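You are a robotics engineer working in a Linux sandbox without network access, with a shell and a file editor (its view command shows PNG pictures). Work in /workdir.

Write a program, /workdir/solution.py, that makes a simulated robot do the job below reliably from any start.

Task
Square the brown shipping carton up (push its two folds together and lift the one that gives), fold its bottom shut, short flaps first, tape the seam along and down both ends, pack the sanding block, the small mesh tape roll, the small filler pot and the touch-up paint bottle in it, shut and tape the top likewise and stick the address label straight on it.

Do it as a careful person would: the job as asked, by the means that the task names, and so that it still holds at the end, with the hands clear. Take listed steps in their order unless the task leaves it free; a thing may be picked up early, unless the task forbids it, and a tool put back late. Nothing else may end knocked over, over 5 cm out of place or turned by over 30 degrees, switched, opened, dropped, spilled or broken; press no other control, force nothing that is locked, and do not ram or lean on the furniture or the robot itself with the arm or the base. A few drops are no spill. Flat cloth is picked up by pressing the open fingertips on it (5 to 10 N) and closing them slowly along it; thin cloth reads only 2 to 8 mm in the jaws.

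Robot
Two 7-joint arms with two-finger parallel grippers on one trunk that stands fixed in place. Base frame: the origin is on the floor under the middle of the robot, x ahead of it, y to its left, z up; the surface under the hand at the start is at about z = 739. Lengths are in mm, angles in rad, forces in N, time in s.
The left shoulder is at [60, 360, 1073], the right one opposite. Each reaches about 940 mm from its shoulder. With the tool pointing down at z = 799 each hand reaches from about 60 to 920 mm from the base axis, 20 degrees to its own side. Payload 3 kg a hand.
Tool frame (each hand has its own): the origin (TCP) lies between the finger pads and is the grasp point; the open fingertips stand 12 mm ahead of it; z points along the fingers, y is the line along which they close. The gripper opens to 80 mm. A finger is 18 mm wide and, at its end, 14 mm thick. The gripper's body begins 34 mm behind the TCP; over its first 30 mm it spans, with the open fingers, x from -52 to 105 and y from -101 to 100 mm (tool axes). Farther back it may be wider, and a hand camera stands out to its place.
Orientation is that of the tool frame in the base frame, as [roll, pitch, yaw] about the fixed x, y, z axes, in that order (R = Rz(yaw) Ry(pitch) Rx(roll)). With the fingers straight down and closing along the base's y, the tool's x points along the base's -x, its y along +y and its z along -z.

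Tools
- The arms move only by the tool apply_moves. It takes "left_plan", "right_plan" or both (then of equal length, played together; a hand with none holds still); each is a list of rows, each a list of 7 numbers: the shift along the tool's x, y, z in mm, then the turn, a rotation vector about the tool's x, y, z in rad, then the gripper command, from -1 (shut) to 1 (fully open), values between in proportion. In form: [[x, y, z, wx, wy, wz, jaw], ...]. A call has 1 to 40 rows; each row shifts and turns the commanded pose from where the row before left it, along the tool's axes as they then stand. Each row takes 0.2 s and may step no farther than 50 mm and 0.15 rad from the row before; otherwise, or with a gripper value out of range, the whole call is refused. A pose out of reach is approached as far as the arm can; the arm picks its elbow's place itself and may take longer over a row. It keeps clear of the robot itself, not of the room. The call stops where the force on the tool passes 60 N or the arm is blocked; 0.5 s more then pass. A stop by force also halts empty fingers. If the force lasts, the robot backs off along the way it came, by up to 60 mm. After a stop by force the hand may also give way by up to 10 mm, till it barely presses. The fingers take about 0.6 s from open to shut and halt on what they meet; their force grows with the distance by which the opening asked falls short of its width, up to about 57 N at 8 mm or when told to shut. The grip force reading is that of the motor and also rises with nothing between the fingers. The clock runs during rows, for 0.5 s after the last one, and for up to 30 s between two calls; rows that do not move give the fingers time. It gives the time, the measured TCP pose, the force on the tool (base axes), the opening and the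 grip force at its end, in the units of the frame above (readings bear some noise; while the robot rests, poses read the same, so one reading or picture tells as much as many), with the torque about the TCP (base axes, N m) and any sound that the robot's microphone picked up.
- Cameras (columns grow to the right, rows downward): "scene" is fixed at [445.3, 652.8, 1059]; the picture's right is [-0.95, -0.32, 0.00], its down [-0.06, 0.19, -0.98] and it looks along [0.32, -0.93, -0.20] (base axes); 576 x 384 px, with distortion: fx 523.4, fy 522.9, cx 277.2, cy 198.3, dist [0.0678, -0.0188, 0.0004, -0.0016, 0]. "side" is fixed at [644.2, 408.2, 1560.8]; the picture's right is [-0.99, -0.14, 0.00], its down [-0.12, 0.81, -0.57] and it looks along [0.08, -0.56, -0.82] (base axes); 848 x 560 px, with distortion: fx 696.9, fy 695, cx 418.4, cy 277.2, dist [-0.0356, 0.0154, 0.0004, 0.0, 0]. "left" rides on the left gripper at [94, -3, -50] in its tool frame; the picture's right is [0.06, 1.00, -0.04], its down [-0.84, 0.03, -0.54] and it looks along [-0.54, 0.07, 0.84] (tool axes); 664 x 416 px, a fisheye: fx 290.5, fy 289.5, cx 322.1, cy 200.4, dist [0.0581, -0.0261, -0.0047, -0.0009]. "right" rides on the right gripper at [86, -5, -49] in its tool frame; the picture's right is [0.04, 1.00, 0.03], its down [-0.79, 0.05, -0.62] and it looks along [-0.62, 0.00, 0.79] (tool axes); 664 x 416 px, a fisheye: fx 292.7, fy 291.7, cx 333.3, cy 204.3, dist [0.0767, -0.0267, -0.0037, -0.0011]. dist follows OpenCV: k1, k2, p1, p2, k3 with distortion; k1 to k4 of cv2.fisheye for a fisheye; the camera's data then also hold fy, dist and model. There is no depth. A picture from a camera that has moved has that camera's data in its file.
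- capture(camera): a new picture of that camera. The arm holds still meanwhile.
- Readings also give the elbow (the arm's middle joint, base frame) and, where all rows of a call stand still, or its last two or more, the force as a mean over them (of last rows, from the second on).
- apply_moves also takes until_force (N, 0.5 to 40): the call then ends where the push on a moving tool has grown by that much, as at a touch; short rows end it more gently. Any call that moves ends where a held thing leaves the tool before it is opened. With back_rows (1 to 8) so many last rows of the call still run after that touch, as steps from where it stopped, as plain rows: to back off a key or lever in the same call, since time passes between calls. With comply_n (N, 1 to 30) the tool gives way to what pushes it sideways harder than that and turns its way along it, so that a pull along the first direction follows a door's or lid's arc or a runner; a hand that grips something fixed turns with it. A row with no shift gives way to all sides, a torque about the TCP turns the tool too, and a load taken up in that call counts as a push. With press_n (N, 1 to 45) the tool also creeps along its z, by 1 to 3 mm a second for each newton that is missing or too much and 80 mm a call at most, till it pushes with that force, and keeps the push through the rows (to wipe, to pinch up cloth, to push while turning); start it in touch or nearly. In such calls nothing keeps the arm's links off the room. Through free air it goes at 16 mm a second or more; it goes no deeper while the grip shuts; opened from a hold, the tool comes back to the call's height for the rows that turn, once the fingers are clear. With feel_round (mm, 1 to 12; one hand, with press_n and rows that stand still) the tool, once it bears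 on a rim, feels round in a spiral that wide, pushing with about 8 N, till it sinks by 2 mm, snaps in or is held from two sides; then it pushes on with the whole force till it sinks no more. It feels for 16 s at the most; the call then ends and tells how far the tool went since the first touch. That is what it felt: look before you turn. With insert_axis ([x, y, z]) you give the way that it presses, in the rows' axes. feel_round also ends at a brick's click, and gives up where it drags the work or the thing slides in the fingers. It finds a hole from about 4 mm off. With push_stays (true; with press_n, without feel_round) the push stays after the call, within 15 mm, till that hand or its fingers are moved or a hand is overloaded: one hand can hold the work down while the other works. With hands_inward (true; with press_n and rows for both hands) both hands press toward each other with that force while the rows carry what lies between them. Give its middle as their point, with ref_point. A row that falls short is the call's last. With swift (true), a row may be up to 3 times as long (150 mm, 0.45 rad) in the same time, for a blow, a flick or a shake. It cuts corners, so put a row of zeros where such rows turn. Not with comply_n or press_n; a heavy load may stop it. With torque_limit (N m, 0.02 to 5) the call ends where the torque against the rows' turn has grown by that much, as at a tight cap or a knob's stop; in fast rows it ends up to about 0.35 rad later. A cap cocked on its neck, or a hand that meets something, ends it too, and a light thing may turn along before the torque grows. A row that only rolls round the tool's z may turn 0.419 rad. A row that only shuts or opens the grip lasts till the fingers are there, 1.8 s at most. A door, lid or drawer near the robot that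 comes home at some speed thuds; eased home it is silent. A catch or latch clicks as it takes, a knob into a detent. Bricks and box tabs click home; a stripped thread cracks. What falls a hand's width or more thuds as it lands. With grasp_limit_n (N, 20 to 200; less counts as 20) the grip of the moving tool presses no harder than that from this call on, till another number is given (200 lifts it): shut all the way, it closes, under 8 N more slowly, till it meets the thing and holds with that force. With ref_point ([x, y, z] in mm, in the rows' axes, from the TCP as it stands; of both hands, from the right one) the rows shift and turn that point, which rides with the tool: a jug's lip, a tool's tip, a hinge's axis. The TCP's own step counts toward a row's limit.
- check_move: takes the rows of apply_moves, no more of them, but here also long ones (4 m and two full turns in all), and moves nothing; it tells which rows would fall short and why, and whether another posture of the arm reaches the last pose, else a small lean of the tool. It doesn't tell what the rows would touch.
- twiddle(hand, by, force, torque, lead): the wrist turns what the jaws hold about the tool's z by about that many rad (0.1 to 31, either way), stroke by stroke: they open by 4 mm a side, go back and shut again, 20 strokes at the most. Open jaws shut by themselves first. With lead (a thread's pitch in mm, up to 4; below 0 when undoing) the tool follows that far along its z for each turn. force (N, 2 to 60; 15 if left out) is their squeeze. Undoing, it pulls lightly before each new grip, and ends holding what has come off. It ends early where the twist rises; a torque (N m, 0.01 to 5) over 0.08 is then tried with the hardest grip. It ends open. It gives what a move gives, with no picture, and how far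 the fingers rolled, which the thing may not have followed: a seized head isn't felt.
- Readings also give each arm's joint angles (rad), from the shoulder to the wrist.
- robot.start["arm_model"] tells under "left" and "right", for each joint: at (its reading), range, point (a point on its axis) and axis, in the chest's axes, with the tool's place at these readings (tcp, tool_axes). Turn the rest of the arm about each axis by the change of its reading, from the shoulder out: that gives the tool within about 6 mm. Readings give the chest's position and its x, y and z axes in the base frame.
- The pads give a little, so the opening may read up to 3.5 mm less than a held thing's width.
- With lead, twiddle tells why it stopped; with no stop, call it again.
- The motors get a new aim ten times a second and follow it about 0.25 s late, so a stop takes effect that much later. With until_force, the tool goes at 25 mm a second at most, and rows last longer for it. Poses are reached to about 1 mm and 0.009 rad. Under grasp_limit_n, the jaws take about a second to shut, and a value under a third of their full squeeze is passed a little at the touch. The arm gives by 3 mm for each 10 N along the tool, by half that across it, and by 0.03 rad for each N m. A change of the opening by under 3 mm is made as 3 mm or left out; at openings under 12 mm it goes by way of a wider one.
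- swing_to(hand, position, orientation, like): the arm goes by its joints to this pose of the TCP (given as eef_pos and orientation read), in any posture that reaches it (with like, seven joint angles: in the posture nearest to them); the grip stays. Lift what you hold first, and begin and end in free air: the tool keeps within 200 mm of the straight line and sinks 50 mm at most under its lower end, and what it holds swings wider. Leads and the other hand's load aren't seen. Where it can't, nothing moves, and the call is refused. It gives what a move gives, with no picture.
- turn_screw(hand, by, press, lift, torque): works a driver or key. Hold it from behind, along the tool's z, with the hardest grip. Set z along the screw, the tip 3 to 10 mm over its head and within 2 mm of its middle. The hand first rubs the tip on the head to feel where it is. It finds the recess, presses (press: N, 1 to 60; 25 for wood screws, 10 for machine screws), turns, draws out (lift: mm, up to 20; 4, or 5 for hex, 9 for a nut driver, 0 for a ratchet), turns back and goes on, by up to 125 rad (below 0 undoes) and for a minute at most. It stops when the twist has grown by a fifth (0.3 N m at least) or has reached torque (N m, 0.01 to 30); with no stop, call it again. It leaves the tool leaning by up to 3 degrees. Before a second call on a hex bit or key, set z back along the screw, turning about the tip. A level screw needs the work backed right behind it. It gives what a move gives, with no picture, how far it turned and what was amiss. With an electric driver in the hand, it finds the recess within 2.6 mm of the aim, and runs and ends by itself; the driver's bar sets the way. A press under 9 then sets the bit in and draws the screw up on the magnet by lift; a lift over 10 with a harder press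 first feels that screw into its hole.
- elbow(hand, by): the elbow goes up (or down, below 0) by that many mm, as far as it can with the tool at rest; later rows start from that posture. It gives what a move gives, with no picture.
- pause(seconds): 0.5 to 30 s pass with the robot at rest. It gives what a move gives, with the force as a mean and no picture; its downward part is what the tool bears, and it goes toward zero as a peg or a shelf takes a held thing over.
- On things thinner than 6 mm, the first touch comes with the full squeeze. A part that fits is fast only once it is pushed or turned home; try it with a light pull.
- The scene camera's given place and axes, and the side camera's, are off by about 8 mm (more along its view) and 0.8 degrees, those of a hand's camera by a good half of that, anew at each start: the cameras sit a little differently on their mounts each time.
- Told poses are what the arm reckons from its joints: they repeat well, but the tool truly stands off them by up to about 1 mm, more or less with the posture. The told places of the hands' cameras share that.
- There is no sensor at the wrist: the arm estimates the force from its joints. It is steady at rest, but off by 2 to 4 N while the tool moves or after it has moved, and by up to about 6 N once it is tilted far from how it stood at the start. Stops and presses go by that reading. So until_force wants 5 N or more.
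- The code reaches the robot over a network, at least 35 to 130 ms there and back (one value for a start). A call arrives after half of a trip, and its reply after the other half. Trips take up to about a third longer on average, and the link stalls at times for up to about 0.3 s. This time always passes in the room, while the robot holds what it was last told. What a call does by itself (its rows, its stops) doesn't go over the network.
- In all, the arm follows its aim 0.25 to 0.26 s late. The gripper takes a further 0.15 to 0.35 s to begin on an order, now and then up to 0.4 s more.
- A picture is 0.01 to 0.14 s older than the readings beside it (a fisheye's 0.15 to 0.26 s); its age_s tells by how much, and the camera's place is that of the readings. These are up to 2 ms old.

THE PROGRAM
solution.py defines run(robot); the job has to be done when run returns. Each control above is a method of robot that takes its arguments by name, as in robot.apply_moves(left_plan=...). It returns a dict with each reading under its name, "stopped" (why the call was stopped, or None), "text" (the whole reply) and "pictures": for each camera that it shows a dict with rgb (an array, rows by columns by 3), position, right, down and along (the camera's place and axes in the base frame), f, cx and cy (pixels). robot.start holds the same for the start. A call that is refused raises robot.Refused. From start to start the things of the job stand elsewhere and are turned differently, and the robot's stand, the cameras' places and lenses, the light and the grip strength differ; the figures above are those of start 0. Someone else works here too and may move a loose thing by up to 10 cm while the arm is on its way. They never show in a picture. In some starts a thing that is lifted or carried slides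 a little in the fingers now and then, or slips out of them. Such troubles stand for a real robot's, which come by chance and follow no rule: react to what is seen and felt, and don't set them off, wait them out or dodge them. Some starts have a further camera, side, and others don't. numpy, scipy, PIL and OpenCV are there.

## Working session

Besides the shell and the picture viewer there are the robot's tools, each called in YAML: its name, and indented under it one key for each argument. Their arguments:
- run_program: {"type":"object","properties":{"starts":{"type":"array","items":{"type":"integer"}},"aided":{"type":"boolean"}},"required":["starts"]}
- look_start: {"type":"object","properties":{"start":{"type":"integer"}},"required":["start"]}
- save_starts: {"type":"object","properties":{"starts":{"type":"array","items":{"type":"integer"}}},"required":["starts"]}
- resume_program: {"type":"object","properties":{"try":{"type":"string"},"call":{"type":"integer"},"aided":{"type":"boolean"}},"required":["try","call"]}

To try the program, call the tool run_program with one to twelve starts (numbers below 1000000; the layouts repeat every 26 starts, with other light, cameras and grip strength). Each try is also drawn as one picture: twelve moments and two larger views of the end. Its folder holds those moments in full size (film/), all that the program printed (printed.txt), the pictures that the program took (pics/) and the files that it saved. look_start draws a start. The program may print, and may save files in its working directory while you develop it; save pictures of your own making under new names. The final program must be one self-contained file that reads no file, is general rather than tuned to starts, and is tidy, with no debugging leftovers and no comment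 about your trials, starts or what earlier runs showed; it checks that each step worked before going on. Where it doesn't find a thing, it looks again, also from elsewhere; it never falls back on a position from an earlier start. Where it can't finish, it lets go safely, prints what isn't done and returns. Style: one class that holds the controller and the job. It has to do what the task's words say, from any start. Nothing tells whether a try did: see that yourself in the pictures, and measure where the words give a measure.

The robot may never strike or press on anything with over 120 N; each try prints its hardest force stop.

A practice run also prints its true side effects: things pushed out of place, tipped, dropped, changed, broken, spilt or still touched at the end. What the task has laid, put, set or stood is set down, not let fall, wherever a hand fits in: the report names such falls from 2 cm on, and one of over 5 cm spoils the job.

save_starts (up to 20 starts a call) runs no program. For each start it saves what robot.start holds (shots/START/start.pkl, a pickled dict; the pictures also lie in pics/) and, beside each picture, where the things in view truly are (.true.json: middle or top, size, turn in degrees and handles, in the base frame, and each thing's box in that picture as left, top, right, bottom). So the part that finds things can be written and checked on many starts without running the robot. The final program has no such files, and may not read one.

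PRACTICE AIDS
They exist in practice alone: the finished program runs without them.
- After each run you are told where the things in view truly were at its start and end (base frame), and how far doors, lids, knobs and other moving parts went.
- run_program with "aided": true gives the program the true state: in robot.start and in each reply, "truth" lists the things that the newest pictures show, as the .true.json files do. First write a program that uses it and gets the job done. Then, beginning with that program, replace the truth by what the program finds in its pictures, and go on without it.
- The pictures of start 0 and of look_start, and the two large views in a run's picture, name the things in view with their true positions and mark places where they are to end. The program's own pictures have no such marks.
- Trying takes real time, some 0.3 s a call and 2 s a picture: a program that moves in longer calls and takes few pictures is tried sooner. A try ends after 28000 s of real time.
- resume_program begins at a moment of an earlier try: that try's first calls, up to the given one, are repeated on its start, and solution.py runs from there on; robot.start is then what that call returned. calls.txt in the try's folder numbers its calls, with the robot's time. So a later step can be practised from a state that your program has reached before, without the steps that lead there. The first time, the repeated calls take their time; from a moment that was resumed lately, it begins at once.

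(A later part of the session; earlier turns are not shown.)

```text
truly, parts that move: brown shipping carton back bottom flap turns from 90 (shut) to 0 (open) degrees: 0 at the start, 0 to 90.3 on the way, 90 at the end; brown shipping carton right bottom flap turns from 90 (shut) to 0 (open) degrees: -0 at the start, -0 to 92 on the way, 89.7 at the end; brown shipping carton front bottom flap turns from 90 (shut) to 0 (open) degrees: 0 at the start, -3.7 to 90.3 on the way, 90 at the end; brown shipping carton left bottom flap turns from 90 (shut) to 0 (open) degrees: 0 at the start, 0 to 93.8 on the way, 89.7 at the end; brown shipping carton back wall turns from 90 (shut) to 0 (open) degrees: 178 at the start, 89.2 to 178 on the way, 92.3 at the end; brown shipping carton right wall turns from 90 (shut) to 0 (open) degrees: 2 at the start, 2 to 90.9 on the way, 87.7 at the end; brown shipping carton left wall turns from 90 (shut) to 0 (open) degrees: 2 at the start, 2 to 90.9 on the way, 87.7 at the end; brown shipping carton left top flap turns from 90 (shut) to 0 (open) degrees: 0 at the start, 0 to 90.5 on the way, 90 at the end
Trying again: some of the tape is missing.
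Trying again: some of the tape is missing.
Trying again: some of the tape is missing.
The label sits 2 mm from the middle of the flap, turned by 0.9 degrees.

start 263: the program ran to its end; ended at 789 s after 597 calls; force stops 0; side effects: none; picture: runs/095_start263/film.png
truly, at the start (base frame, mm): brown shipping carton middle [718.0, 0.0, 747.0], turned -106.0 degrees; sanding block middle [834.0, 336.0, 764.0], turned 117.0 degrees; brown shipping carton inside top [675.0, 12.0, 834.0], turned -106.0 degrees; small mesh tape roll middle [851.0, 246.0, 773.0], turned 169.0 degrees; small filler pot middle [743.0, 225.0, 779.0], turned -99.0 degrees; touch-up paint bottle middle [709.0, 293.0, 782.0], turned 180.0 degrees; address label middle [893.0, -265.0, 821.0], turned -109.0 degrees; brown shipping carton back wall middle [671.0, -163.0, 757.0], turned to 178.0 degrees (shut 90.0, open 0.0); brown shipping carton back bottom flap middle [581.0, -137.0, 757.0], turned to 0.0 degrees (shut 90.0, open 0.0); brown shipping carton right wall middle [661.0, -197.0, 750.0], turned to 2.0 degrees (shut 90.0, open 0.0); brown shipping carton back top flap middle [761.0, -189.0, 757.0], turned to 0.0 degrees (shut 90.0, open 0.0); brown shipping carton right bottom flap middle [575.0, -172.0, 750.0], turned to -0.0 degrees (shut 90.0, open 0.0); brown shipping carton right top flap middle [748.0, -222.0, 750.0], turned to -0.0 degrees (shut 90.0, open 0.0); brown shipping carton left wall middle [728.0, 34.0, 754.0], turned to 2.0 degrees (shut 90.0, open 0.0); brown shipping carton front bottom flap middle [628.0, 26.0, 747.0], turned to 0.0 degrees (shut 90.0, open 0.0); brown shipping carton front top flap middle [808.0, -26.0, 747.0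], turned to 0.0 degrees (shut 90.0, open 0.0)
truly, at the end (base frame, mm): brown shipping carton middle [673.0, 36.0, 798.0], turned -12.0 degrees; sanding block middle [663.0, -12.0, 818.0], turned 168.0 degrees; brown shipping carton inside top [655.0, -49.0, 753.0], turned -12.0 degrees; small mesh tape roll middle [596.0, -68.0, 775.0], turned 124.0 degrees; small filler pot middle [660.0, -15.0, 777.0], turned 41.0 degrees; touch-up paint bottle middle [674.0, -87.0, 782.0], turned 134.0 degrees; address label middle [654.0, -98.0, 850.0], turned -102.0 degrees; brown shipping carton back top flap middle [652.0, -93.0, 848.0], turned to 90.2 degrees (shut 90.0, open 0.0); brown shipping carton left top flap middle [581.0, -31.0, 845.0], turned to 90.0 degrees (shut 90.0, open 0.0); brown shipping carton front top flap middle [664.0, -6.0, 848.0], turned to 90.2 degrees (shut 90.0, open 0.0); brown shipping carton right top flap middle [735.0, -67.0, 845.0], turned to 90.0 degrees (shut 90.0, open 0.0); brown shipping carton back wall middle [643.0, -135.0, 798.0], turned to 92.3 degrees (shut 90.0, open 0.0); brown shipping carton left wall middle [539.0, -24.0, 798.0], turned to 87.7 degrees (shut 90.0, open 0.0); brown shipping carton left bottom flap middle [581.0, -31.0, 751.0], turned to 89.7 degrees (shut 90.0, open 0.0); brown shipping carton back bottom flap middle [652.0, -93.0, 747.0], turned to 90.0 degrees (shut 90.0, open 0.0); brown shipping carton front bottom flap middle [664.0, -6.0, 747.0], turned to 90.0 degrees (shut 90.0, open 0.0)
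truly, parts that move: brown shipping carton back wall turns from 90 (shut) to 0 (open) degrees: 178 at the start, 90.3 to 178 on the way, 92.3 at the end; brown shipping carton back bottom flap turns from 90 (shut) to 0 (open) degrees: 0 at the start, -0.1 to 90.3 on the way, 90 at the end; brown shipping carton right wall turns from 90 (shut) to 0 (open) degrees: 2 at the start, 2 to 89.7 on the way, 87.7 at the end; brown shipping carton back top flap turns from 90 (shut) to 0 (open) degrees: 0 at the start, 0 to 90.3 on the way, 90.2 at the end; brown shipping carton right bottom flap turns from 90 (shut) to 0 (open) degrees: -0 at the start, -0 to 92.3 on the way, 89.7 at the end; brown shipping carton right top flap turns from 90 (shut) to 0 (open) degrees: -0 at the start, -0 to 91 on the way, 90 at the end; brown shipping carton left wall turns from 90 (shut) to 0 (open) degrees: 2 at the start, 2 to 89.7 on the way, 87.7 at the end; brown shipping carton front bottom flap turns from 90 (shut) to 0 (open) degrees: 0 at the start, -4.3 to 90.3 on the way, 90 at the end
The label sits 8 mm from the middle of the flap, turned by 0.8 degrees.

start 272: the program ran to its end; ended at 774 s after 593 calls; force stops 0; side effects: none; picture: runs/095_start272/film.png
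truly, at the start (base frame, mm): brown shipping carton middle [686.0, 55.0, 745.0], turned -87.0 degrees; sanding block middle [857.0, 401.0, 762.0], turned 63.0 degrees; brown shipping carton inside top [642.0, 53.0, 832.0], turned -87.0 degrees; small mesh tape roll middle [887.0, 317.0, 772.0], turned 113.0 degrees; small filler pot middle [729.0, 311.0, 774.0], turned 29.0 degrees; touch-up paint bottle middle [705.0, 420.0, 779.0], turned -174.0 degrees; address label middle [929.0, -190.0, 818.0], turned -92.0 degrees; brown shipping carton back bottom flap middle [601.0, -119.0, 755.0], turned to 0.0 degrees (shut 90.0, open 0.0); brown shipping carton right bottom flap middle [607.0, -154.0, 748.0], turned to -0.0 degrees (shut 90.0, open 0.0); brown shipping carton front bottom flap middle [593.0, 50.0, 745.0], turned to 0.0 degrees (shut 90.0, open 0.0); brown shipping carton left bottom flap middle [595.0, 86.0, 752.0], turned to 0.0 degrees (shut 90.0, open 0.0); brown shipping carton back wall middle [695.0, -115.0, 755.0], turned to 178.0 degrees (shut 90.0, open 0.0); brown shipping carton left wall middle [685.0, 90.0, 752.0], turned to 2.0 degrees (shut 90.0, open 0.0); brown shipping carton back top flap middle [789.0, -110.0, 755.0], turned to 0.0 degrees (shut 90.0, open 0.0); brown shipping carton front top flap middle [780.0, 60.0, 745.0], turned to 0.0 degrees (shut 90.0, open 0.0); brown shipping carton left top flap middle [774.0, 95.0, 752.0], turned to 0.0 degrees (shut 90.0, open 0.0)
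truly, at the end (base frame, mm): brown shipping carton middle [679.0, 57.0, 796.0], turned -11.0 degrees; sanding block middle [671.0, 7.0, 808.0], turned 170.0 degrees; brown shipping carton inside top [663.0, -28.0, 751.0], turned -11.0 degrees; small mesh tape roll middle [601.0, -50.0, 773.0], turned 35.0 degrees; small filler pot middle [672.0, 8.0, 771.0], turned 169.0 degrees; touch-up paint bottle middle [686.0, -64.0, 779.0], turned 147.0 degrees; address label middle [658.0, -74.0, 848.0], turned -101.0 degrees; brown shipping carton back top flap middle [662.0, -72.0, 846.0], turned to 90.2 degrees (shut 90.0, open 0.0); brown shipping carton left top flap middle [589.0, -13.0, 842.0], turned to 90.0 degrees (shut 90.0, open 0.0); brown shipping carton front top flap middle [671.0, 15.0, 846.0], turned to 90.2 degrees (shut 90.0, open 0.0); brown shipping carton back wall middle [654.0, -114.0, 796.0], turned to 92.3 degrees (shut 90.0, open 0.0); brown shipping carton left wall middle [546.0, -6.0, 796.0], turned to 87.7 degrees (shut 90.0, open 0.0); brown shipping carton left bottom flap middle [589.0, -13.0, 749.0], turned to 89.7 degrees (shut 90.0, open 0.0); brown shipping carton back bottom flap middle [662.0, -72.0, 745.0], turned to 90.0 degrees (shut 90.0, open 0.0); brown shipping carton right wall middle [786.0, -51.0, 796.0], turned to 87.7 degrees (shut 90.0, open 0.0); brown shipping carton front bottom flap middle [671.0, 15.0, 745.0], turned to 90.0 degrees (shut 90.0, open 0.0)
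truly, parts that move: brown shipping carton back bottom flap turns from 90 (shut) to 0 (open) degrees: 0 at the start, -0.1 to 90.3 on the way, 90 at the end; brown shipping carton right bottom flap turns from 90 (shut) to 0 (open) degrees: -0 at the start, -0 to 92.9 on the way, 89.7 at the end; brown shipping carton front bottom flap turns from 90 (shut) to 0 (open) degrees: 0 at the start, -4 to 90.3 on the way, 90 at the end; brown shipping carton left bottom flap turns from 90 (shut) to 0 (open) degrees: 0 at the start, 0 to 97 on the way, 89.7 at the end; brown shipping carton back wall turns from 90 (shut) to 0 (open) degrees: 178 at the start, 89.8 to 178 on the way, 92.3 at the end; brown shipping carton left wall turns from 90 (shut) to 0 (open) degrees: 2 at the start, 2 to 90.2 on the way, 87.7 at the end; brown shipping carton back top flap turns from 90 (shut) to 0 (open) degrees: 0 at the start, -0.4 to 90.3 on the way, 90.2 at the end; brown shipping carton front top flap turns from 90 (shut) to 0 (open) degrees: 0 at the start, -0.6 to 90.3 on the way, 90.2 at the end
The label sits 2 mm from the middle of the flap, turned by 0.6 degrees.

start 282: the program ran to its end; ended at 841 s after 674 calls; force stops 0; side effects: none; picture: runs/095_start282/film.png
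truly, at the start (base frame, mm): brown shipping carton middle [712.0, 29.0, 741.0], turned -107.0 degrees; sanding block middle [842.0, 295.0, 757.0], turned -114.0 degrees; brown shipping carton inside top [669.0, 42.0, 828.0], turned -107.0 degrees; small mesh tape roll middle [814.0, 224.0, 768.0], turned -129.0 degrees; small filler pot middle [696.0, 340.0, 772.0], turned 12.0 degrees; touch-up paint bottle middle [680.0, 246.0, 776.0], turned 91.0 degrees; address label middle [919.0, -196.0, 814.0], turned -94.0 degrees; brown shipping carton back bottom flap middle [573.0, -107.0, 751.0], turned to 0.0 degrees (shut 90.0, open 0.0); brown shipping carton back wall middle [663.0, -134.0, 751.0], turned to 178.0 degrees (shut 90.0, open 0.0); brown shipping carton right bottom flap middle [567.0, -141.0, 744.0], turned to -0.0 degrees (shut 90.0, open 0.0); brown shipping carton right wall middle [653.0, -168.0, 744.0], turned to 2.0 degrees (shut 90.0, open 0.0); brown shipping carton back top flap middle [753.0, -161.0, 751.0], turned to 0.0 degrees (shut 90.0, open 0.0); brown shipping carton right top flap middle [739.0, -193.0, 744.0], turned to -0.0 degrees (shut 90.0, open 0.0); touch-up goods board middle [763.0, 269.0, 745.0], turned 74.0 degrees; brown shipping carton front bottom flap middle [622.0, 56.0, 741.0], turned to 0.0 degrees (shut 90.0, open 0.0); red tape gun middle [752.0, -389.0, 768.0], turned 47.0 degrees
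truly, at the end (base frame, mm): brown shipping carton middle [682.0, 61.0, 791.0], turned -12.0 degrees; sanding block middle [669.0, 12.0, 813.0], turned -12.0 degrees; brown shipping carton inside top [664.0, -24.0, 747.0], turned -12.0 degrees; small mesh tape roll middle [604.0, -46.0, 770.0], turned -149.0 degrees; small filler pot middle [670.0, 11.0, 770.0], turned 151.0 degrees; touch-up paint bottle middle [682.0, -59.0, 776.0], turned 44.0 degrees; address label middle [663.0, -71.0, 844.0], turned -102.0 degrees; brown shipping carton back top flap middle [659.0, -68.0, 842.0], turned to 90.2 degrees (shut 90.0, open 0.0); brown shipping carton left top flap middle [589.0, -7.0, 838.0], turned to 90.0 degrees (shut 90.0, open 0.0); brown shipping carton front top flap middle [673.0, 19.0, 842.0], turned to 90.2 degrees (shut 90.0, open 0.0); brown shipping carton right top flap middle [743.0, -42.0, 838.0], turned to 90.0 degrees (shut 90.0, open 0.0); brown shipping carton back wall middle [650.0, -110.0, 792.0], turned to 91.6 degrees (shut 90.0, open 0.0); brown shipping carton left wall middle [547.0, 1.0, 792.0], turned to 88.4 degrees (shut 90.0, open 0.0); brown shipping carton left bottom flap middle [589.0, -7.0, 745.0], turned to 89.7 degrees (shut 90.0, open 0.0); brown shipping carton back bottom flap middle [659.0, -68.0, 741.0], turned to 90.0 degrees (shut 90.0, open 0.0); brown shipping carton right wall middle [785.0, -51.0, 792.0], turned to 88.4 degrees (shut 90.0, open 0.0)
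truly, parts that move: brown shipping carton back bottom flap turns from 90 (shut) to 0 (open) degrees: 0 at the start, -0.3 to 90.3 on the way, 90 at the end; brown shipping carton back wall turns from 90 (shut) to 0 (open) degrees: 178 at the start, 88.4 to 178 on the way, 91.6 at the end; brown shipping carton right bottom flap turns from 90 (shut) to 0 (open) degrees: -0 at the start, -0 to 93 on the way, 89.7 at the end; brown shipping carton right wall turns from 90 (shut) to 0 (open) degrees: 2 at the start, 2 to 91.6 on the way, 88.4 at the end; brown shipping carton back top flap turns from 90 (shut) to 0 (open) degrees: 0 at the start, 0 to 90.3 on the way, 90.2 at the end; brown shipping carton right top flap turns from 90 (shut) to 0 (open) degrees: -0 at the start, -0.1 to 90.1 on the way, 90 at the end; brown shipping carton front bottom flap turns from 90 (shut) to 0 (open) degrees: 0 at the start, -5.1 to 90.4 on the way, 90 at the end; brown shipping carton left bottom flap turns from 90 (shut) to 0 (open) degrees: 0 at the start, 0 to 97.6 on the way, 89.7 at the end
Trying again: stopped in row 4 (left hand): the held thing left the tool; the commanded pose is now the measured one.
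Trying again: the bottle is not where it was.
The label sits 4 mm from the middle of the flap, turned by 0.7 degrees.

start 268: the program ran to its end; ended at 817 s after 612 calls; force stops 0; side effects: none; picture: runs/095_start268/film.png
truly, at the start (base frame, mm): brown shipping carton middle [670.0, -77.0, 737.0], turned -107.0 degrees; sanding block middle [687.0, 216.0, 754.0], turned 61.0 degrees; brown shipping carton inside top [628.0, -64.0, 824.0], turned -107.0 degrees; small mesh tape roll middle [688.0, 297.0, 765.0], turned -178.0 degrees; small filler pot middle [836.0, 300.0, 767.0], turned -134.0 degrees; touch-up paint bottle middle [812.0, 216.0, 775.0], turned 78.0 degrees; address label middle [884.0, -267.0, 810.0], turned -86.0 degrees; brown shipping carton back bottom flap middle [530.0, -211.0, 747.0], turned to 0.0 degrees (shut 90.0, open 0.0); brown shipping carton right bottom flap middle [524.0, -246.0, 740.0], turned to -0.0 degrees (shut 90.0, open 0.0); brown shipping carton back wall middle [620.0, -239.0, 747.0], turned to 178.0 degrees (shut 90.0, open 0.0); brown shipping carton back top flap middle [710.0, -267.0, 747.0], turned to 0.0 degrees (shut 90.0, open 0.0); brown shipping carton front bottom flap middle [581.0, -49.0, 737.0], turned to 0.0 degrees (shut 90.0, open 0.0); brown shipping carton left bottom flap middle [595.0, -17.0, 744.0], turned to 0.0 degrees (shut 90.0, open 0.0); brown shipping carton left wall middle [681.0, -43.0, 744.0], turned to 2.0 degrees (shut 90.0, open 0.0); brown shipping carton front top flap middle [760.0, -105.0, 737.0], turned to 0.0 degrees (shut 90.0, open 0.0); brown shipping carton left top flap middle [767.0, -70.0, 744.0], turned to 0.0 degrees (shut 90.0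, open 0.0)
truly, at the end (base frame, mm): brown shipping carton middle [663.0, -34.0, 788.0], turned -11.0 degrees; sanding block middle [653.0, -83.0, 808.0], turned 169.0 degrees; brown shipping carton inside top [646.0, -120.0, 743.0], turned -11.0 degrees; small mesh tape roll middle [585.0, -142.0, 766.0], turned 155.0 degrees; small filler pot middle [653.0, -85.0, 764.0], turned 6.0 degrees; touch-up paint bottle middle [668.0, -155.0, 774.0], turned 39.0 degrees; address label middle [642.0, -162.0, 840.0], turned -102.0 degrees; brown shipping carton back top flap middle [644.0, -164.0, 838.0], turned to 90.2 degrees (shut 90.0, open 0.0); brown shipping carton left top flap middle [572.0, -103.0, 834.0], turned to 90.0 degrees (shut 90.0, open 0.0); brown shipping carton front top flap middle [654.0, -77.0, 838.0], turned to 90.2 degrees (shut 90.0, open 0.0); brown shipping carton back wall middle [635.0, -206.0, 788.0], turned to 92.3 degrees (shut 90.0, open 0.0); brown shipping carton left wall middle [529.0, -96.0, 788.0], turned to 87.7 degrees (shut 90.0, open 0.0); brown shipping carton left bottom flap middle [572.0, -103.0, 741.0], turned to 89.7 degrees (shut 90.0, open 0.0); brown shipping carton back bottom flap middle [644.0, -164.0, 737.0], turned to 90.0 degrees (shut 90.0, open 0.0); brown shipping carton right wall middle [768.0, -144.0, 788.0], turned to 87.7 degrees (shut 90.0, open 0.0); brown shipping carton front bottom flap middle [654.0, -77.0, 737.0], turned to 90.0 degrees (shut 90.0, open 0.0)
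truly, parts that move: brown shipping carton back bottom flap turns from 90 (shut) to 0 (open) degrees: 0 at the start, -0.2 to 90.3 on the way, 90 at the end; brown shipping carton right bottom flap turns from 90 (shut) to 0 (open) degrees: -0 at the start, -0 to 93 on the way, 89.9 at the end; brown shipping carton back wall turns from 90 (shut) to 0 (open) degrees: 178 at the start, 89.7 to 178 on the way, 92.3 at the end; brown shipping carton back top flap turns from 90 (shut) to 0 (open) degrees: 0 at the start, 0 to 90.3 on the way, 90.2 at the end; brown shipping carton front bottom flap turns from 90 (shut) to 0 (open) degrees: 0 at the start, -4.4 to 90.3 on the way, 90 at the end; brown shipping carton left bottom flap turns from 90 (shut) to 0 (open) degrees: 0 at the start, 0 to 94.3 on the way, 89.7 at the end; brown shipping carton left wall turns from 90 (shut) to 0 (open) degrees: 2 at the start, 2 to 90.3 on the way, 87.7 at the end; brown shipping carton front top flap turns from 90 (shut) to 0 (open) degrees: 0 at the start, -0.7 to 90.3 on the way, 90.2 at the end
The label sits 1 mm from the middle of the flap, turned by 0.4 degrees.

start 269: the program ran to its end; ended at 774 s after 630 calls; force stops 0; side effects: none; picture: runs/095_start269/film.png
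truly, at the start (base frame, mm): brown shipping carton middle [683.0, -114.0, 733.0], turned -114.0 degrees; sanding block middle [761.0, 168.0, 750.0], turned 162.0 degrees; brown shipping carton inside top [642.0, -96.0, 820.0], turned -114.0 degrees; small mesh tape roll middle [798.0, 283.0, 761.0], turned -73.0 degrees; small filler pot middle [718.0, 332.0, 763.0], turned -121.0 degrees; touch-up paint bottle middle [697.0, 201.0, 769.0], turned -43.0 degrees; address label middle [868.0, -306.0, 806.0], turned -107.0 degrees; brown shipping carton back wall middle [615.0, -269.0, 743.0], turned to 178.0 degrees (shut 90.0, open 0.0); brown shipping carton back bottom flap middle [529.0, -232.0, 743.0], turned to 0.0 degrees (shut 90.0, open 0.0); brown shipping carton right wall middle [600.0, -302.0, 736.0], turned to 2.0 degrees (shut 90.0, open 0.0); brown shipping carton right bottom flap middle [518.0, -266.0, 736.0], turned to -0.0 degrees (shut 90.0, open 0.0); brown shipping carton back top flap middle [701.0, -307.0, 743.0], turned to 0.0 degrees (shut 90.0, open 0.0); brown shipping carton front bottom flap middle [597.0, -76.0, 733.0], turned to 0.0 degrees (shut 90.0, open 0.0); touch-up goods board middle [742.0, 225.0, 737.0], turned -17.0 degrees; brown shipping carton right top flap middle [683.0, -338.0, 736.0], turned to -0.0 degrees (shut 90.0, open 0.0); brown shipping carton left wall middle [697.0, -82.0, 740.0], turned to 2.0 degrees (shut 90.0, open 0.0)
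truly, at the end (base frame, mm): brown shipping carton middle [666.0, -19.0, 783.0], turned -11.0 degrees; sanding block middle [654.0, -70.0, 805.0], turned -12.0 degrees; brown shipping carton inside top [649.0, -104.0, 739.0], turned -11.0 degrees; small mesh tape roll middle [587.0, -125.0, 763.0], turned -116.0 degrees; small filler pot middle [658.0, -70.0, 761.0], turned 19.0 degrees; touch-up paint bottle middle [671.0, -141.0, 769.0], turned -83.0 degrees; address label middle [647.0, -150.0, 836.0], turned -102.0 degrees; brown shipping carton back top flap middle [647.0, -148.0, 834.0], turned to 90.2 degrees (shut 90.0, open 0.0); brown shipping carton left top flap middle [576.0, -88.0, 830.0], turned to 89.9 degrees (shut 90.0, open 0.0); brown shipping carton front top flap middle [658.0, -62.0, 834.0], turned to 90.2 degrees (shut 90.0, open 0.0); brown shipping carton right top flap middle [729.0, -122.0, 830.0], turned to 89.9 degrees (shut 90.0, open 0.0); brown shipping carton back wall middle [639.0, -191.0, 783.0], turned to 92.3 degrees (shut 90.0, open 0.0); brown shipping carton left wall middle [533.0, -81.0, 783.0], turned to 87.7 degrees (shut 90.0, open 0.0); brown shipping carton left bottom flap middle [576.0, -88.0, 737.0], turned to 89.7 degrees (shut 90.0, open 0.0); brown shipping carton back bottom flap middle [647.0, -148.0, 733.0], turned to 90.0 degrees (shut 90.0, open 0.0); brown shipping carton front bottom flap middle [658.0, -62.0, 733.0], turned to 90.0 degrees (shut 90.0, open 0.0)
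truly, parts that move: brown shipping carton back wall turns from 90 (shut) to 0 (open) degrees: 178 at the start, 89.7 to 178 on the way, 92.3 at the end; brown shipping carton back bottom flap turns from 90 (shut) to 0 (open) degrees: 0 at the start, -0.3 to 90.3 on the way, 90 at the end; brown shipping carton right wall turns from 90 (shut) to 0 (open) degrees: 2 at the start, 2 to 90.4 on the way, 87.7 at the end; brown shipping carton right bottom flap turns from 90 (shut) to 0 (open) degrees: -0 at the start, -0 to 92.9 on the way, 89.7 at the end; brown shipping carton back top flap turns from 90 (shut) to 0 (open) degrees: 0 at the start, 0 to 90.3 on the way, 90.2 at the end; brown shipping carton front bottom flap turns from 90 (shut) to 0 (open) degrees: 0 at the start, -4 to 90.3 on the way, 90 at the end; brown shipping carton right top flap turns from 90 (shut) to 0 (open) degrees: -0 at the start, -0 to 90.8 on the way, 89.9 at the end; brown shipping carton left wall turns from 90 (shut) to 0 (open) degrees: 2 at the start, 2 to 90.4 on the way, 87.7 at the end
The label sits 2 mm from the middle of the flap, turned by 0.1 degrees.

start 279: the program ran to its end; ended at 581 s after 434 calls; force stops 1, the hardest at 87 N; side effects: owner carton front top is still touched; picture: runs/095_start279/film.png
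truly, at the start (base frame, mm): brown shipping carton middle [722.0, 4.0, 738.0], turned -83.0 degrees; sanding block middle [776.0, 405.0, 755.0], turned -63.0 degrees; brown shipping carton inside top [678.0, -1.0, 825.0], turned -83.0 degrees; small mesh tape roll middle [651.0, 426.0, 768.0], turned 174.0 degrees; small filler pot middle [631.0, 309.0, 768.0], turned -177.0 degrees; touch-up paint bottle middle [807.0, 314.0, 772.0], turned 88.0 degrees; address label middle [922.0, -178.0, 812.0], turned -82.0 degrees; brown shipping carton front bottom flap middle [629.0, -7.0, 738.0], turned to 0.0 degrees (shut 90.0, open 0.0); brown shipping carton left bottom flap middle [629.0, 29.0, 745.0], turned to 0.0 degrees (shut 90.0, open 0.0); brown shipping carton back bottom flap middle [648.0, -175.0, 748.0], turned to 0.0 degrees (shut 90.0, open 0.0); touch-up goods board middle [730.0, 378.0, 743.0], turned 93.0 degrees; brown shipping carton right bottom flap middle [656.0, -210.0, 741.0], turned to -0.0 degrees (shut 90.0, open 0.0); brown shipping carton left wall middle [718.0, 39.0, 745.0], turned to 2.0 degrees (shut 90.0, open 0.0); brown shipping carton back wall middle [742.0, -165.0, 748.0], turned to 178.0 degrees (shut 90.0, open 0.0); brown shipping carton right wall middle [746.0, -200.0, 741.0], turned to 2.0 degrees (shut 90.0, open 0.0)
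truly, at the end (base frame, mm): brown shipping carton middle [667.0, -59.0, 789.0], turned -17.0 degrees; sanding block middle [651.0, -109.0, 807.0], turned -15.0 degrees; small mesh tape roll middle [572.0, -157.0, 770.0], turned 124.0 degrees; small filler pot middle [650.0, -109.0, 765.0], turned -42.0 degrees; touch-up paint bottle middle [659.0, -182.0, 772.0], turned 43.0 degrees; address label middle [922.0, -178.0, 812.0], turned -82.0 degrees; brown shipping carton back top flap middle [623.0, -227.0, 883.0], turned to 0.5 degrees (shut 90.0, open 0.0); brown shipping carton front top flap middle [656.0, -97.0, 858.0], turned to 64.5 degrees (shut 90.0, open 0.0); brown shipping carton left top flap middle [570.0, -120.0, 836.0], turned to 89.1 degrees (shut 90.0, open 0.0); brown shipping carton back wall middle [623.0, -228.0, 789.0], turned to 92.3 degrees (shut 90.0, open 0.0); brown shipping carton right top flap middle [720.0, -168.0, 838.0], turned to 87.2 degrees (shut 90.0, open 0.0); brown shipping carton back bottom flap middle [636.0, -186.0, 738.0], turned to 90.1 degrees (shut 90.0, open 0.0); brown shipping carton left wall middle [528.0, -109.0, 789.0], turned to 87.7 degrees (shut 90.0, open 0.0); brown shipping carton front bottom flap middle [654.0, -101.0, 738.0], turned to 90.1 degrees (shut 90.0, open 0.0); brown shipping carton left bottom flap middle [570.0, -120.0, 742.0], turned to 89.8 degrees (shut 90.0, open 0.0); brown shipping carton right wall middle [762.0, -178.0, 789.0], turned to 87.7 degrees (shut 90.0, open 0.0)
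truly, parts that move: brown shipping carton front bottom flap turns from 90 (shut) to 0 (open) degrees: 0 at the start, -4 to 90.3 on the way, 90.1 at the end; brown shipping carton left bottom flap turns from 90 (shut) to 0 (open) degrees: 0 at the start, 0 to 95.3 on the way, 89.8 at the end; brown shipping carton back bottom flap turns from 90 (shut) to 0 (open) degrees: 0 at the start, 0 to 90.3 on the way, 90.1 at the end; brown shipping carton right bottom flap turns from 90 (shut) to 0 (open) degrees: -0 at the start, -0 to 92.6 on the way, 89.8 at the end; brown shipping carton left wall turns from 90 (shut) to 0 (open) degrees: 2 at the start, 2 to 91 on the way, 87.7 at the end; brown shipping carton back wall turns from 90 (shut) to 0 (open) degrees: 178 at the start, 89 to 178 on the way, 92.3 at the end; brown shipping carton right wall turns from 90 (shut) to 0 (open) degrees: 2 at the start, 2 to 91 on the way, 87.7 at the end; brown shipping carton left top flap turns from 90 (shut) to 0 (open) degrees: 0 at the start, 0 to 97.5 on the way, 89.1 at the end
TROUBLE fold2 stopped in row 3 (left hand): the force on the tool passed its limit at 87 N (the readings are from after the stop) (hand on the other arm); the commanded pose is now the measured one

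start 280: the program ran to its end; ended at 849 s after 658 calls; force stops 0; side effects: none; picture: runs/095_start280/film.png
truly, at the start (base frame, mm): brown shipping carton middle [716.0, -110.0, 740.0], turned -94.0 degrees; sanding block middle [675.0, 138.0, 759.0], turned -49.0 degrees; brown shipping carton inside top [671.0, -107.0, 827.0], turned -94.0 degrees; small mesh tape roll middle [681.0, 281.0, 770.0], turned 29.0 degrees; small filler pot middle [601.0, 164.0, 769.0], turned 22.0 degrees; touch-up paint bottle middle [749.0, 255.0, 774.0], turned 47.0 degrees; address label middle [938.0, -270.0, 814.0], turned -82.0 degrees; brown shipping carton back bottom flap middle [609.0, -273.0, 750.0], turned to 0.0 degrees (shut 90.0, open 0.0); brown shipping carton back wall middle [703.0, -280.0, 750.0], turned to 178.0 degrees (shut 90.0, open 0.0); brown shipping carton right bottom flap middle [611.0, -308.0, 743.0], turned to -0.0 degrees (shut 90.0, open 0.0); brown shipping carton right wall middle [700.0, -315.0, 743.0], turned to 2.0 degrees (shut 90.0, open 0.0); touch-up goods board middle [681.0, 215.0, 745.0], turned -32.0 degrees; brown shipping carton front bottom flap middle [622.0, -103.0, 740.0], turned to 0.0 degrees (shut 90.0, open 0.0); brown shipping carton left bottom flap middle [629.0, -68.0, 747.0], turned to 0.0 degrees (shut 90.0, open 0.0); brown shipping carton back top flap middle [797.0, -287.0, 750.0], turned to 0.0 degrees (shut 90.0, open 0.0); brown shipping carton left wall middle [718.0, -75.0, 747.0], turned to 2.0 degrees (shut 90.0, open 0.0)
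truly, at the end (base frame, mm): brown shipping carton middle [663.0, -32.0, 791.0], turned -12.0 degrees; sanding block middle [651.0, -83.0, 805.0], turned 168.0 degrees; brown shipping carton inside top [645.0, -117.0, 746.0], turned -12.0 degrees; small mesh tape roll middle [584.0, -139.0, 771.0], turned -14.0 degrees; small filler pot middle [654.0, -85.0, 767.0], turned 162.0 degrees; touch-up paint bottle middle [665.0, -155.0, 774.0], turned 7.0 degrees; address label middle [644.0, -161.0, 843.0], turned -102.0 degrees; brown shipping carton back top flap middle [643.0, -161.0, 841.0], turned to 90.2 degrees (shut 90.0, open 0.0); brown shipping carton left top flap middle [571.0, -101.0, 838.0], turned to 90.0 degrees (shut 90.0, open 0.0); brown shipping carton front top flap middle [654.0, -75.0, 841.0], turned to 90.2 degrees (shut 90.0, open 0.0); brown shipping carton right top flap middle [725.0, -135.0, 838.0], turned to 90.0 degrees (shut 90.0, open 0.0); brown shipping carton back wall middle [634.0, -204.0, 791.0], turned to 92.2 degrees (shut 90.0, open 0.0); brown shipping carton left wall middle [529.0, -94.0, 791.0], turned to 87.8 degrees (shut 90.0, open 0.0); brown shipping carton left bottom flap middle [571.0, -101.0, 744.0], turned to 89.7 degrees (shut 90.0, open 0.0); brown shipping carton back bottom flap middle [643.0, -161.0, 740.0], turned to 90.0 degrees (shut 90.0, open 0.0); brown shipping carton right wall middle [768.0, -142.0, 791.0], turned to 87.8 degrees (shut 90.0, open 0.0)
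truly, parts that move: brown shipping carton back bottom flap turns from 90 (shut) to 0 (open) degrees: 0 at the start, -0.7 to 90.3 on the way, 90 at the end; brown shipping carton back wall turns from 90 (shut) to 0 (open) degrees: 178 at the start, 89.9 to 178 on the way, 92.2 at the end; brown shipping carton right bottom flap turns from 90 (shut) to 0 (open) degrees: -0 at the start, -0 to 92.9 on the way, 89.7 at the end; brown shipping carton right wall turns from 90 (shut) to 0 (open) degrees: 2 at the start, 2 to 90.1 on the way, 87.8 at the end; brown shipping carton front bottom flap turns from 90 (shut) to 0 (open) degrees: 0 at the start, -4.3 to 90.3 on the way, 90 at the end; brown shipping carton left bottom flap turns from 90 (shut) to 0 (open) degrees: 0 at the start, 0 to 93.8 on the way, 89.7 at the end; brown shipping carton back top flap turns from 90 (shut) to 0 (open) degrees: 0 at the start, 0 to 90.3 on the way, 90.2 at the end; brown shipping carton left wall turns from 90 (shut) to 0 (open) degrees: 2 at the start, 2 to 90.1 on the way, 87.8 at the end
Trying again: the tape gun has moved in the fingers.
Trying again: the block is not where it was.
The label sits 4 mm from the middle of the flap, turned by 0.1 degrees.

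start 281: the program ran to its end; ended at 821 s after 626 calls; force stops 0; side effects: none; picture: runs/095_start281/film.png
truly, at the start (base frame, mm): brown shipping carton middle [740.0, -149.0, 748.0], turned -97.0 degrees; sanding block middle [682.0, 168.0, 764.0], turned 70.0 degrees; brown shipping carton inside top [696.0, -144.0, 835.0], turned -97.0 degrees; small mesh tape roll middle [691.0, 239.0, 777.0], turned 136.0 degrees; small filler pot middle [862.0, 217.0, 778.0], turned -11.0 degrees; touch-up paint bottle middle [837.0, 111.0, 784.0], turned -83.0 degrees; address label middle [938.0, -299.0, 821.0], turned -108.0 degrees; brown shipping carton back bottom flap middle [627.0, -306.0, 758.0], turned to 0.0 degrees (shut 90.0, open 0.0); brown shipping carton right bottom flap middle [626.0, -342.0, 751.0], turned to -0.0 degrees (shut 90.0, open 0.0); brown shipping carton back wall middle [720.0, -318.0, 758.0], turned to 178.0 degrees (shut 90.0, open 0.0); brown shipping carton front bottom flap middle [647.0, -138.0, 748.0], turned to 0.0 degrees (shut 90.0, open 0.0); brown shipping carton right wall middle [716.0, -353.0, 751.0], turned to 2.0 degrees (shut 90.0, open 0.0); brown shipping carton left bottom flap middle [655.0, -103.0, 755.0], turned to 0.0 degrees (shut 90.0, open 0.0); brown shipping carton left wall middle [745.0, -114.0, 755.0], turned to 2.0 degrees (shut 90.0, open 0.0); brown shipping carton back top flap middle [813.0, -329.0, 758.0], turned to 0.0 degrees (shut 90.0, open 0.0); brown shipping carton right top flap middle [805.0, -363.0, 751.0], turned to -0.0 degrees (shut 90.0, open 0.0)
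truly, at the end (base frame, mm): brown shipping carton middle [670.0, 8.0, 798.0], turned -13.0 degrees; sanding block middle [656.0, -41.0, 819.0], turned 167.0 degrees; brown shipping carton inside top [651.0, -76.0, 754.0], turned -13.0 degrees; small filler pot middle [658.0, -40.0, 776.0], turned 129.0 degrees; touch-up paint bottle middle [671.0, -112.0, 784.0], turned -122.0 degrees; address label middle [646.0, -122.0, 851.0], turned -102.0 degrees; brown shipping carton back top flap middle [647.0, -120.0, 849.0], turned to 90.1 degrees (shut 90.0, open 0.0); brown shipping carton left top flap middle [577.0, -58.0, 845.0], turned to 89.9 degrees (shut 90.0, open 0.0); brown shipping carton front top flap middle [660.0, -34.0, 849.0], turned to 90.1 degrees (shut 90.0, open 0.0); brown shipping carton right top flap middle [730.0, -96.0, 845.0], turned to 89.9 degrees (shut 90.0, open 0.0); brown shipping carton back wall middle [638.0, -162.0, 798.0], turned to 92.3 degrees (shut 90.0, open 0.0); brown shipping carton left wall middle [535.0, -50.0, 798.0], turned to 87.7 degrees (shut 90.0, open 0.0); brown shipping carton left bottom flap middle [577.0, -58.0, 752.0], turned to 89.7 degrees (shut 90.0, open 0.0); brown shipping carton back bottom flap middle [647.0, -120.0, 748.0], turned to 90.0 degrees (shut 90.0, open 0.0); brown shipping carton right wall middle [773.0, -104.0, 798.0], turned to 87.7 degrees (shut 90.0, open 0.0); brown shipping carton front bottom flap middle [660.0, -34.0, 748.0], turned to 90.0 degrees (shut 90.0, open 0.0)
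truly, parts that move: brown shipping carton back bottom flap turns from 90 (shut) to 0 (open) degrees: 0 at the start, -0.1 to 90.3 on the way, 90 at the end; brown shipping carton right bottom flap turns from 90 (shut) to 0 (open) degrees: -0 at the start, -0 to 92.1 on the way, 89.7 at the end; brown shipping carton back wall turns from 90 (shut) to 0 (open) degrees: 178 at the start, 89.4 to 178 on the way, 92.3 at the end; brown shipping carton front bottom flap turns from 90 (shut) to 0 (open) degrees: 0 at the start, -3.9 to 90.3 on the way, 90 at the end; brown shipping carton right wall turns from 90 (shut) to 0 (open) degrees: 2 at the start, 2 to 90.6 on the way, 87.7 at the end; brown shipping carton left bottom flap turns from 90 (shut) to 0 (open) degrees: 0 at the start, 0 to 96.1 on the way, 89.7 at the end; brown shipping carton left wall turns from 90 (shut) to 0 (open) degrees: 2 at the start, 2 to 90.6 on the way, 87.7 at the end; brown shipping carton back top flap turns from 90 (shut) to 0 (open) degrees: 0 at the start, 0 to 90.2 on the way, 90.1 at the end
Trying again: stopped in row 8 (right hand): the held thing left the tool; the commanded pose is now the measured one.
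The label sits 1 mm from the middle of the flap, turned by 0.1 degrees.

start 285: the program ran to its end; ended at 909 s after 785 calls; force stops 0; side effects: none; picture: runs/095_start285/film.png
truly, at the start (base frame, mm): brown shipping carton middle [639.0, -236.0, 744.0], turned -119.0 degrees; sanding block middle [759.0, 57.0, 762.0], turned 67.0 degrees; brown shipping carton inside top [600.0, -215.0, 831.0], turned -119.0 degrees; small mesh tape roll middle [607.0, 6.0, 773.0], turned 163.0 degrees; small filler pot middle [737.0, -12.0, 776.0], turned 110.0 degrees; touch-up paint bottle middle [627.0, 79.0, 780.0], turned -148.0 degrees; address label middle [810.0, -479.0, 817.0], turned -102.0 degrees; brown shipping carton back bottom flap middle [475.0, -340.0, 754.0], turned to 0.0 degrees (shut 90.0, open 0.0); brown shipping carton right bottom flap middle [462.0, -373.0, 747.0], turned to -0.0 degrees (shut 90.0, open 0.0); brown shipping carton back wall middle [557.0, -385.0, 754.0], turned to 178.0 degrees (shut 90.0, open 0.0); brown shipping carton front bottom flap middle [557.0, -191.0, 744.0], turned to 0.0 degrees (shut 90.0, open 0.0); brown shipping carton left bottom flap middle [577.0, -162.0, 751.0], turned to 0.0 degrees (shut 90.0, open 0.0); brown shipping carton back top flap middle [640.0, -430.0, 754.0], turned to 0.0 degrees (shut 90.0, open 0.0); brown shipping carton left wall middle [656.0, -205.0, 751.0], turned to 2.0 degrees (shut 90.0, open 0.0)
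truly, at the end (base frame, mm): brown shipping carton middle [623.0, -126.0, 795.0], turned -11.0 degrees; sanding block middle [613.0, -177.0, 815.0], turned 169.0 degrees; brown shipping carton inside top [606.0, -211.0, 750.0], turned -11.0 degrees; small mesh tape roll middle [564.0, -236.0, 774.0], turned 158.0 degrees; small filler pot middle [611.0, -178.0, 774.0], turned -100.0 degrees; touch-up paint bottle middle [623.0, -249.0, 780.0], turned 173.0 degrees; address label middle [601.0, -254.0, 847.0], turned -102.0 degrees; brown shipping carton back top flap middle [601.0, -255.0, 845.0], turned to 90.2 degrees (shut 90.0, open 0.0); brown shipping carton left top flap middle [531.0, -196.0, 841.0], turned to 90.0 degrees (shut 90.0, open 0.0); brown shipping carton front top flap middle [615.0, -169.0, 845.0], turned to 90.2 degrees (shut 90.0, open 0.0); brown shipping carton back wall middle [593.0, -297.0, 795.0], turned to 91.2 degrees (shut 90.0, open 0.0); brown shipping carton left wall middle [488.0, -188.0, 795.0], turned to 88.8 degrees (shut 90.0, open 0.0); brown shipping carton left bottom flap middle [531.0, -196.0, 748.0], turned to 89.7 degrees (shut 90.0, open 0.0); brown shipping carton back bottom flap middle [601.0, -255.0, 744.0], turned to 90.0 degrees (shut 90.0, open 0.0); brown shipping carton right wall middle [727.0, -236.0, 795.0], turned to 88.8 degrees (shut 90.0, open 0.0); brown shipping carton front bottom flap middle [615.0, -169.0, 744.0], turned to 90.0 degrees (shut 90.0, open 0.0)
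truly, parts that move: brown shipping carton back bottom flap turns from 90 (shut) to 0 (open) degrees: 0 at the start, -0.2 to 90.3 on the way, 90 at the end; brown shipping carton right bottom flap turns from 90 (shut) to 0 (open) degrees: -0 at the start, -0 to 93.8 on the way, 89.7 at the end; brown shipping carton back wall turns from 90 (shut) to 0 (open) degrees: 178 at the start, 89.9 to 178 on the way, 91.2 at the end; brown shipping carton front bottom flap turns from 90 (shut) to 0 (open) degrees: 0 at the start, -4.4 to 90.3 on the way, 90 at the end; brown shipping carton left bottom flap turns from 90 (shut) to 0 (open) degrees: 0 at the start, 0 to 96.6 on the way, 89.7 at the end; brown shipping carton back top flap turns from 90 (shut) to 0 (open) degrees: 0 at the start, -0.2 to 90.3 on the way, 90.2 at the end; brown shipping carton left wall turns from 90 (shut) to 0 (open) degrees: 2 at the start, 2 to 90.1 on the way, 88.8 at the end; brown shipping carton front top flap turns from 90 (shut) to 0 (open) degrees: 0 at the start, -0.5 to 90.3 on the way, 90.2 at the end
Trying again: stopped in row 10 (left hand): the held thing left the tool; the commanded pose is now the measured one.
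Trying again: the tape gun has moved in the fingers.
Trying again: stopped in row 6 (right hand): the held thing left the tool; the commanded pose is now the measured one.
The label sits 2 mm from the middle of the flap, turned by 0.7 degrees.
```

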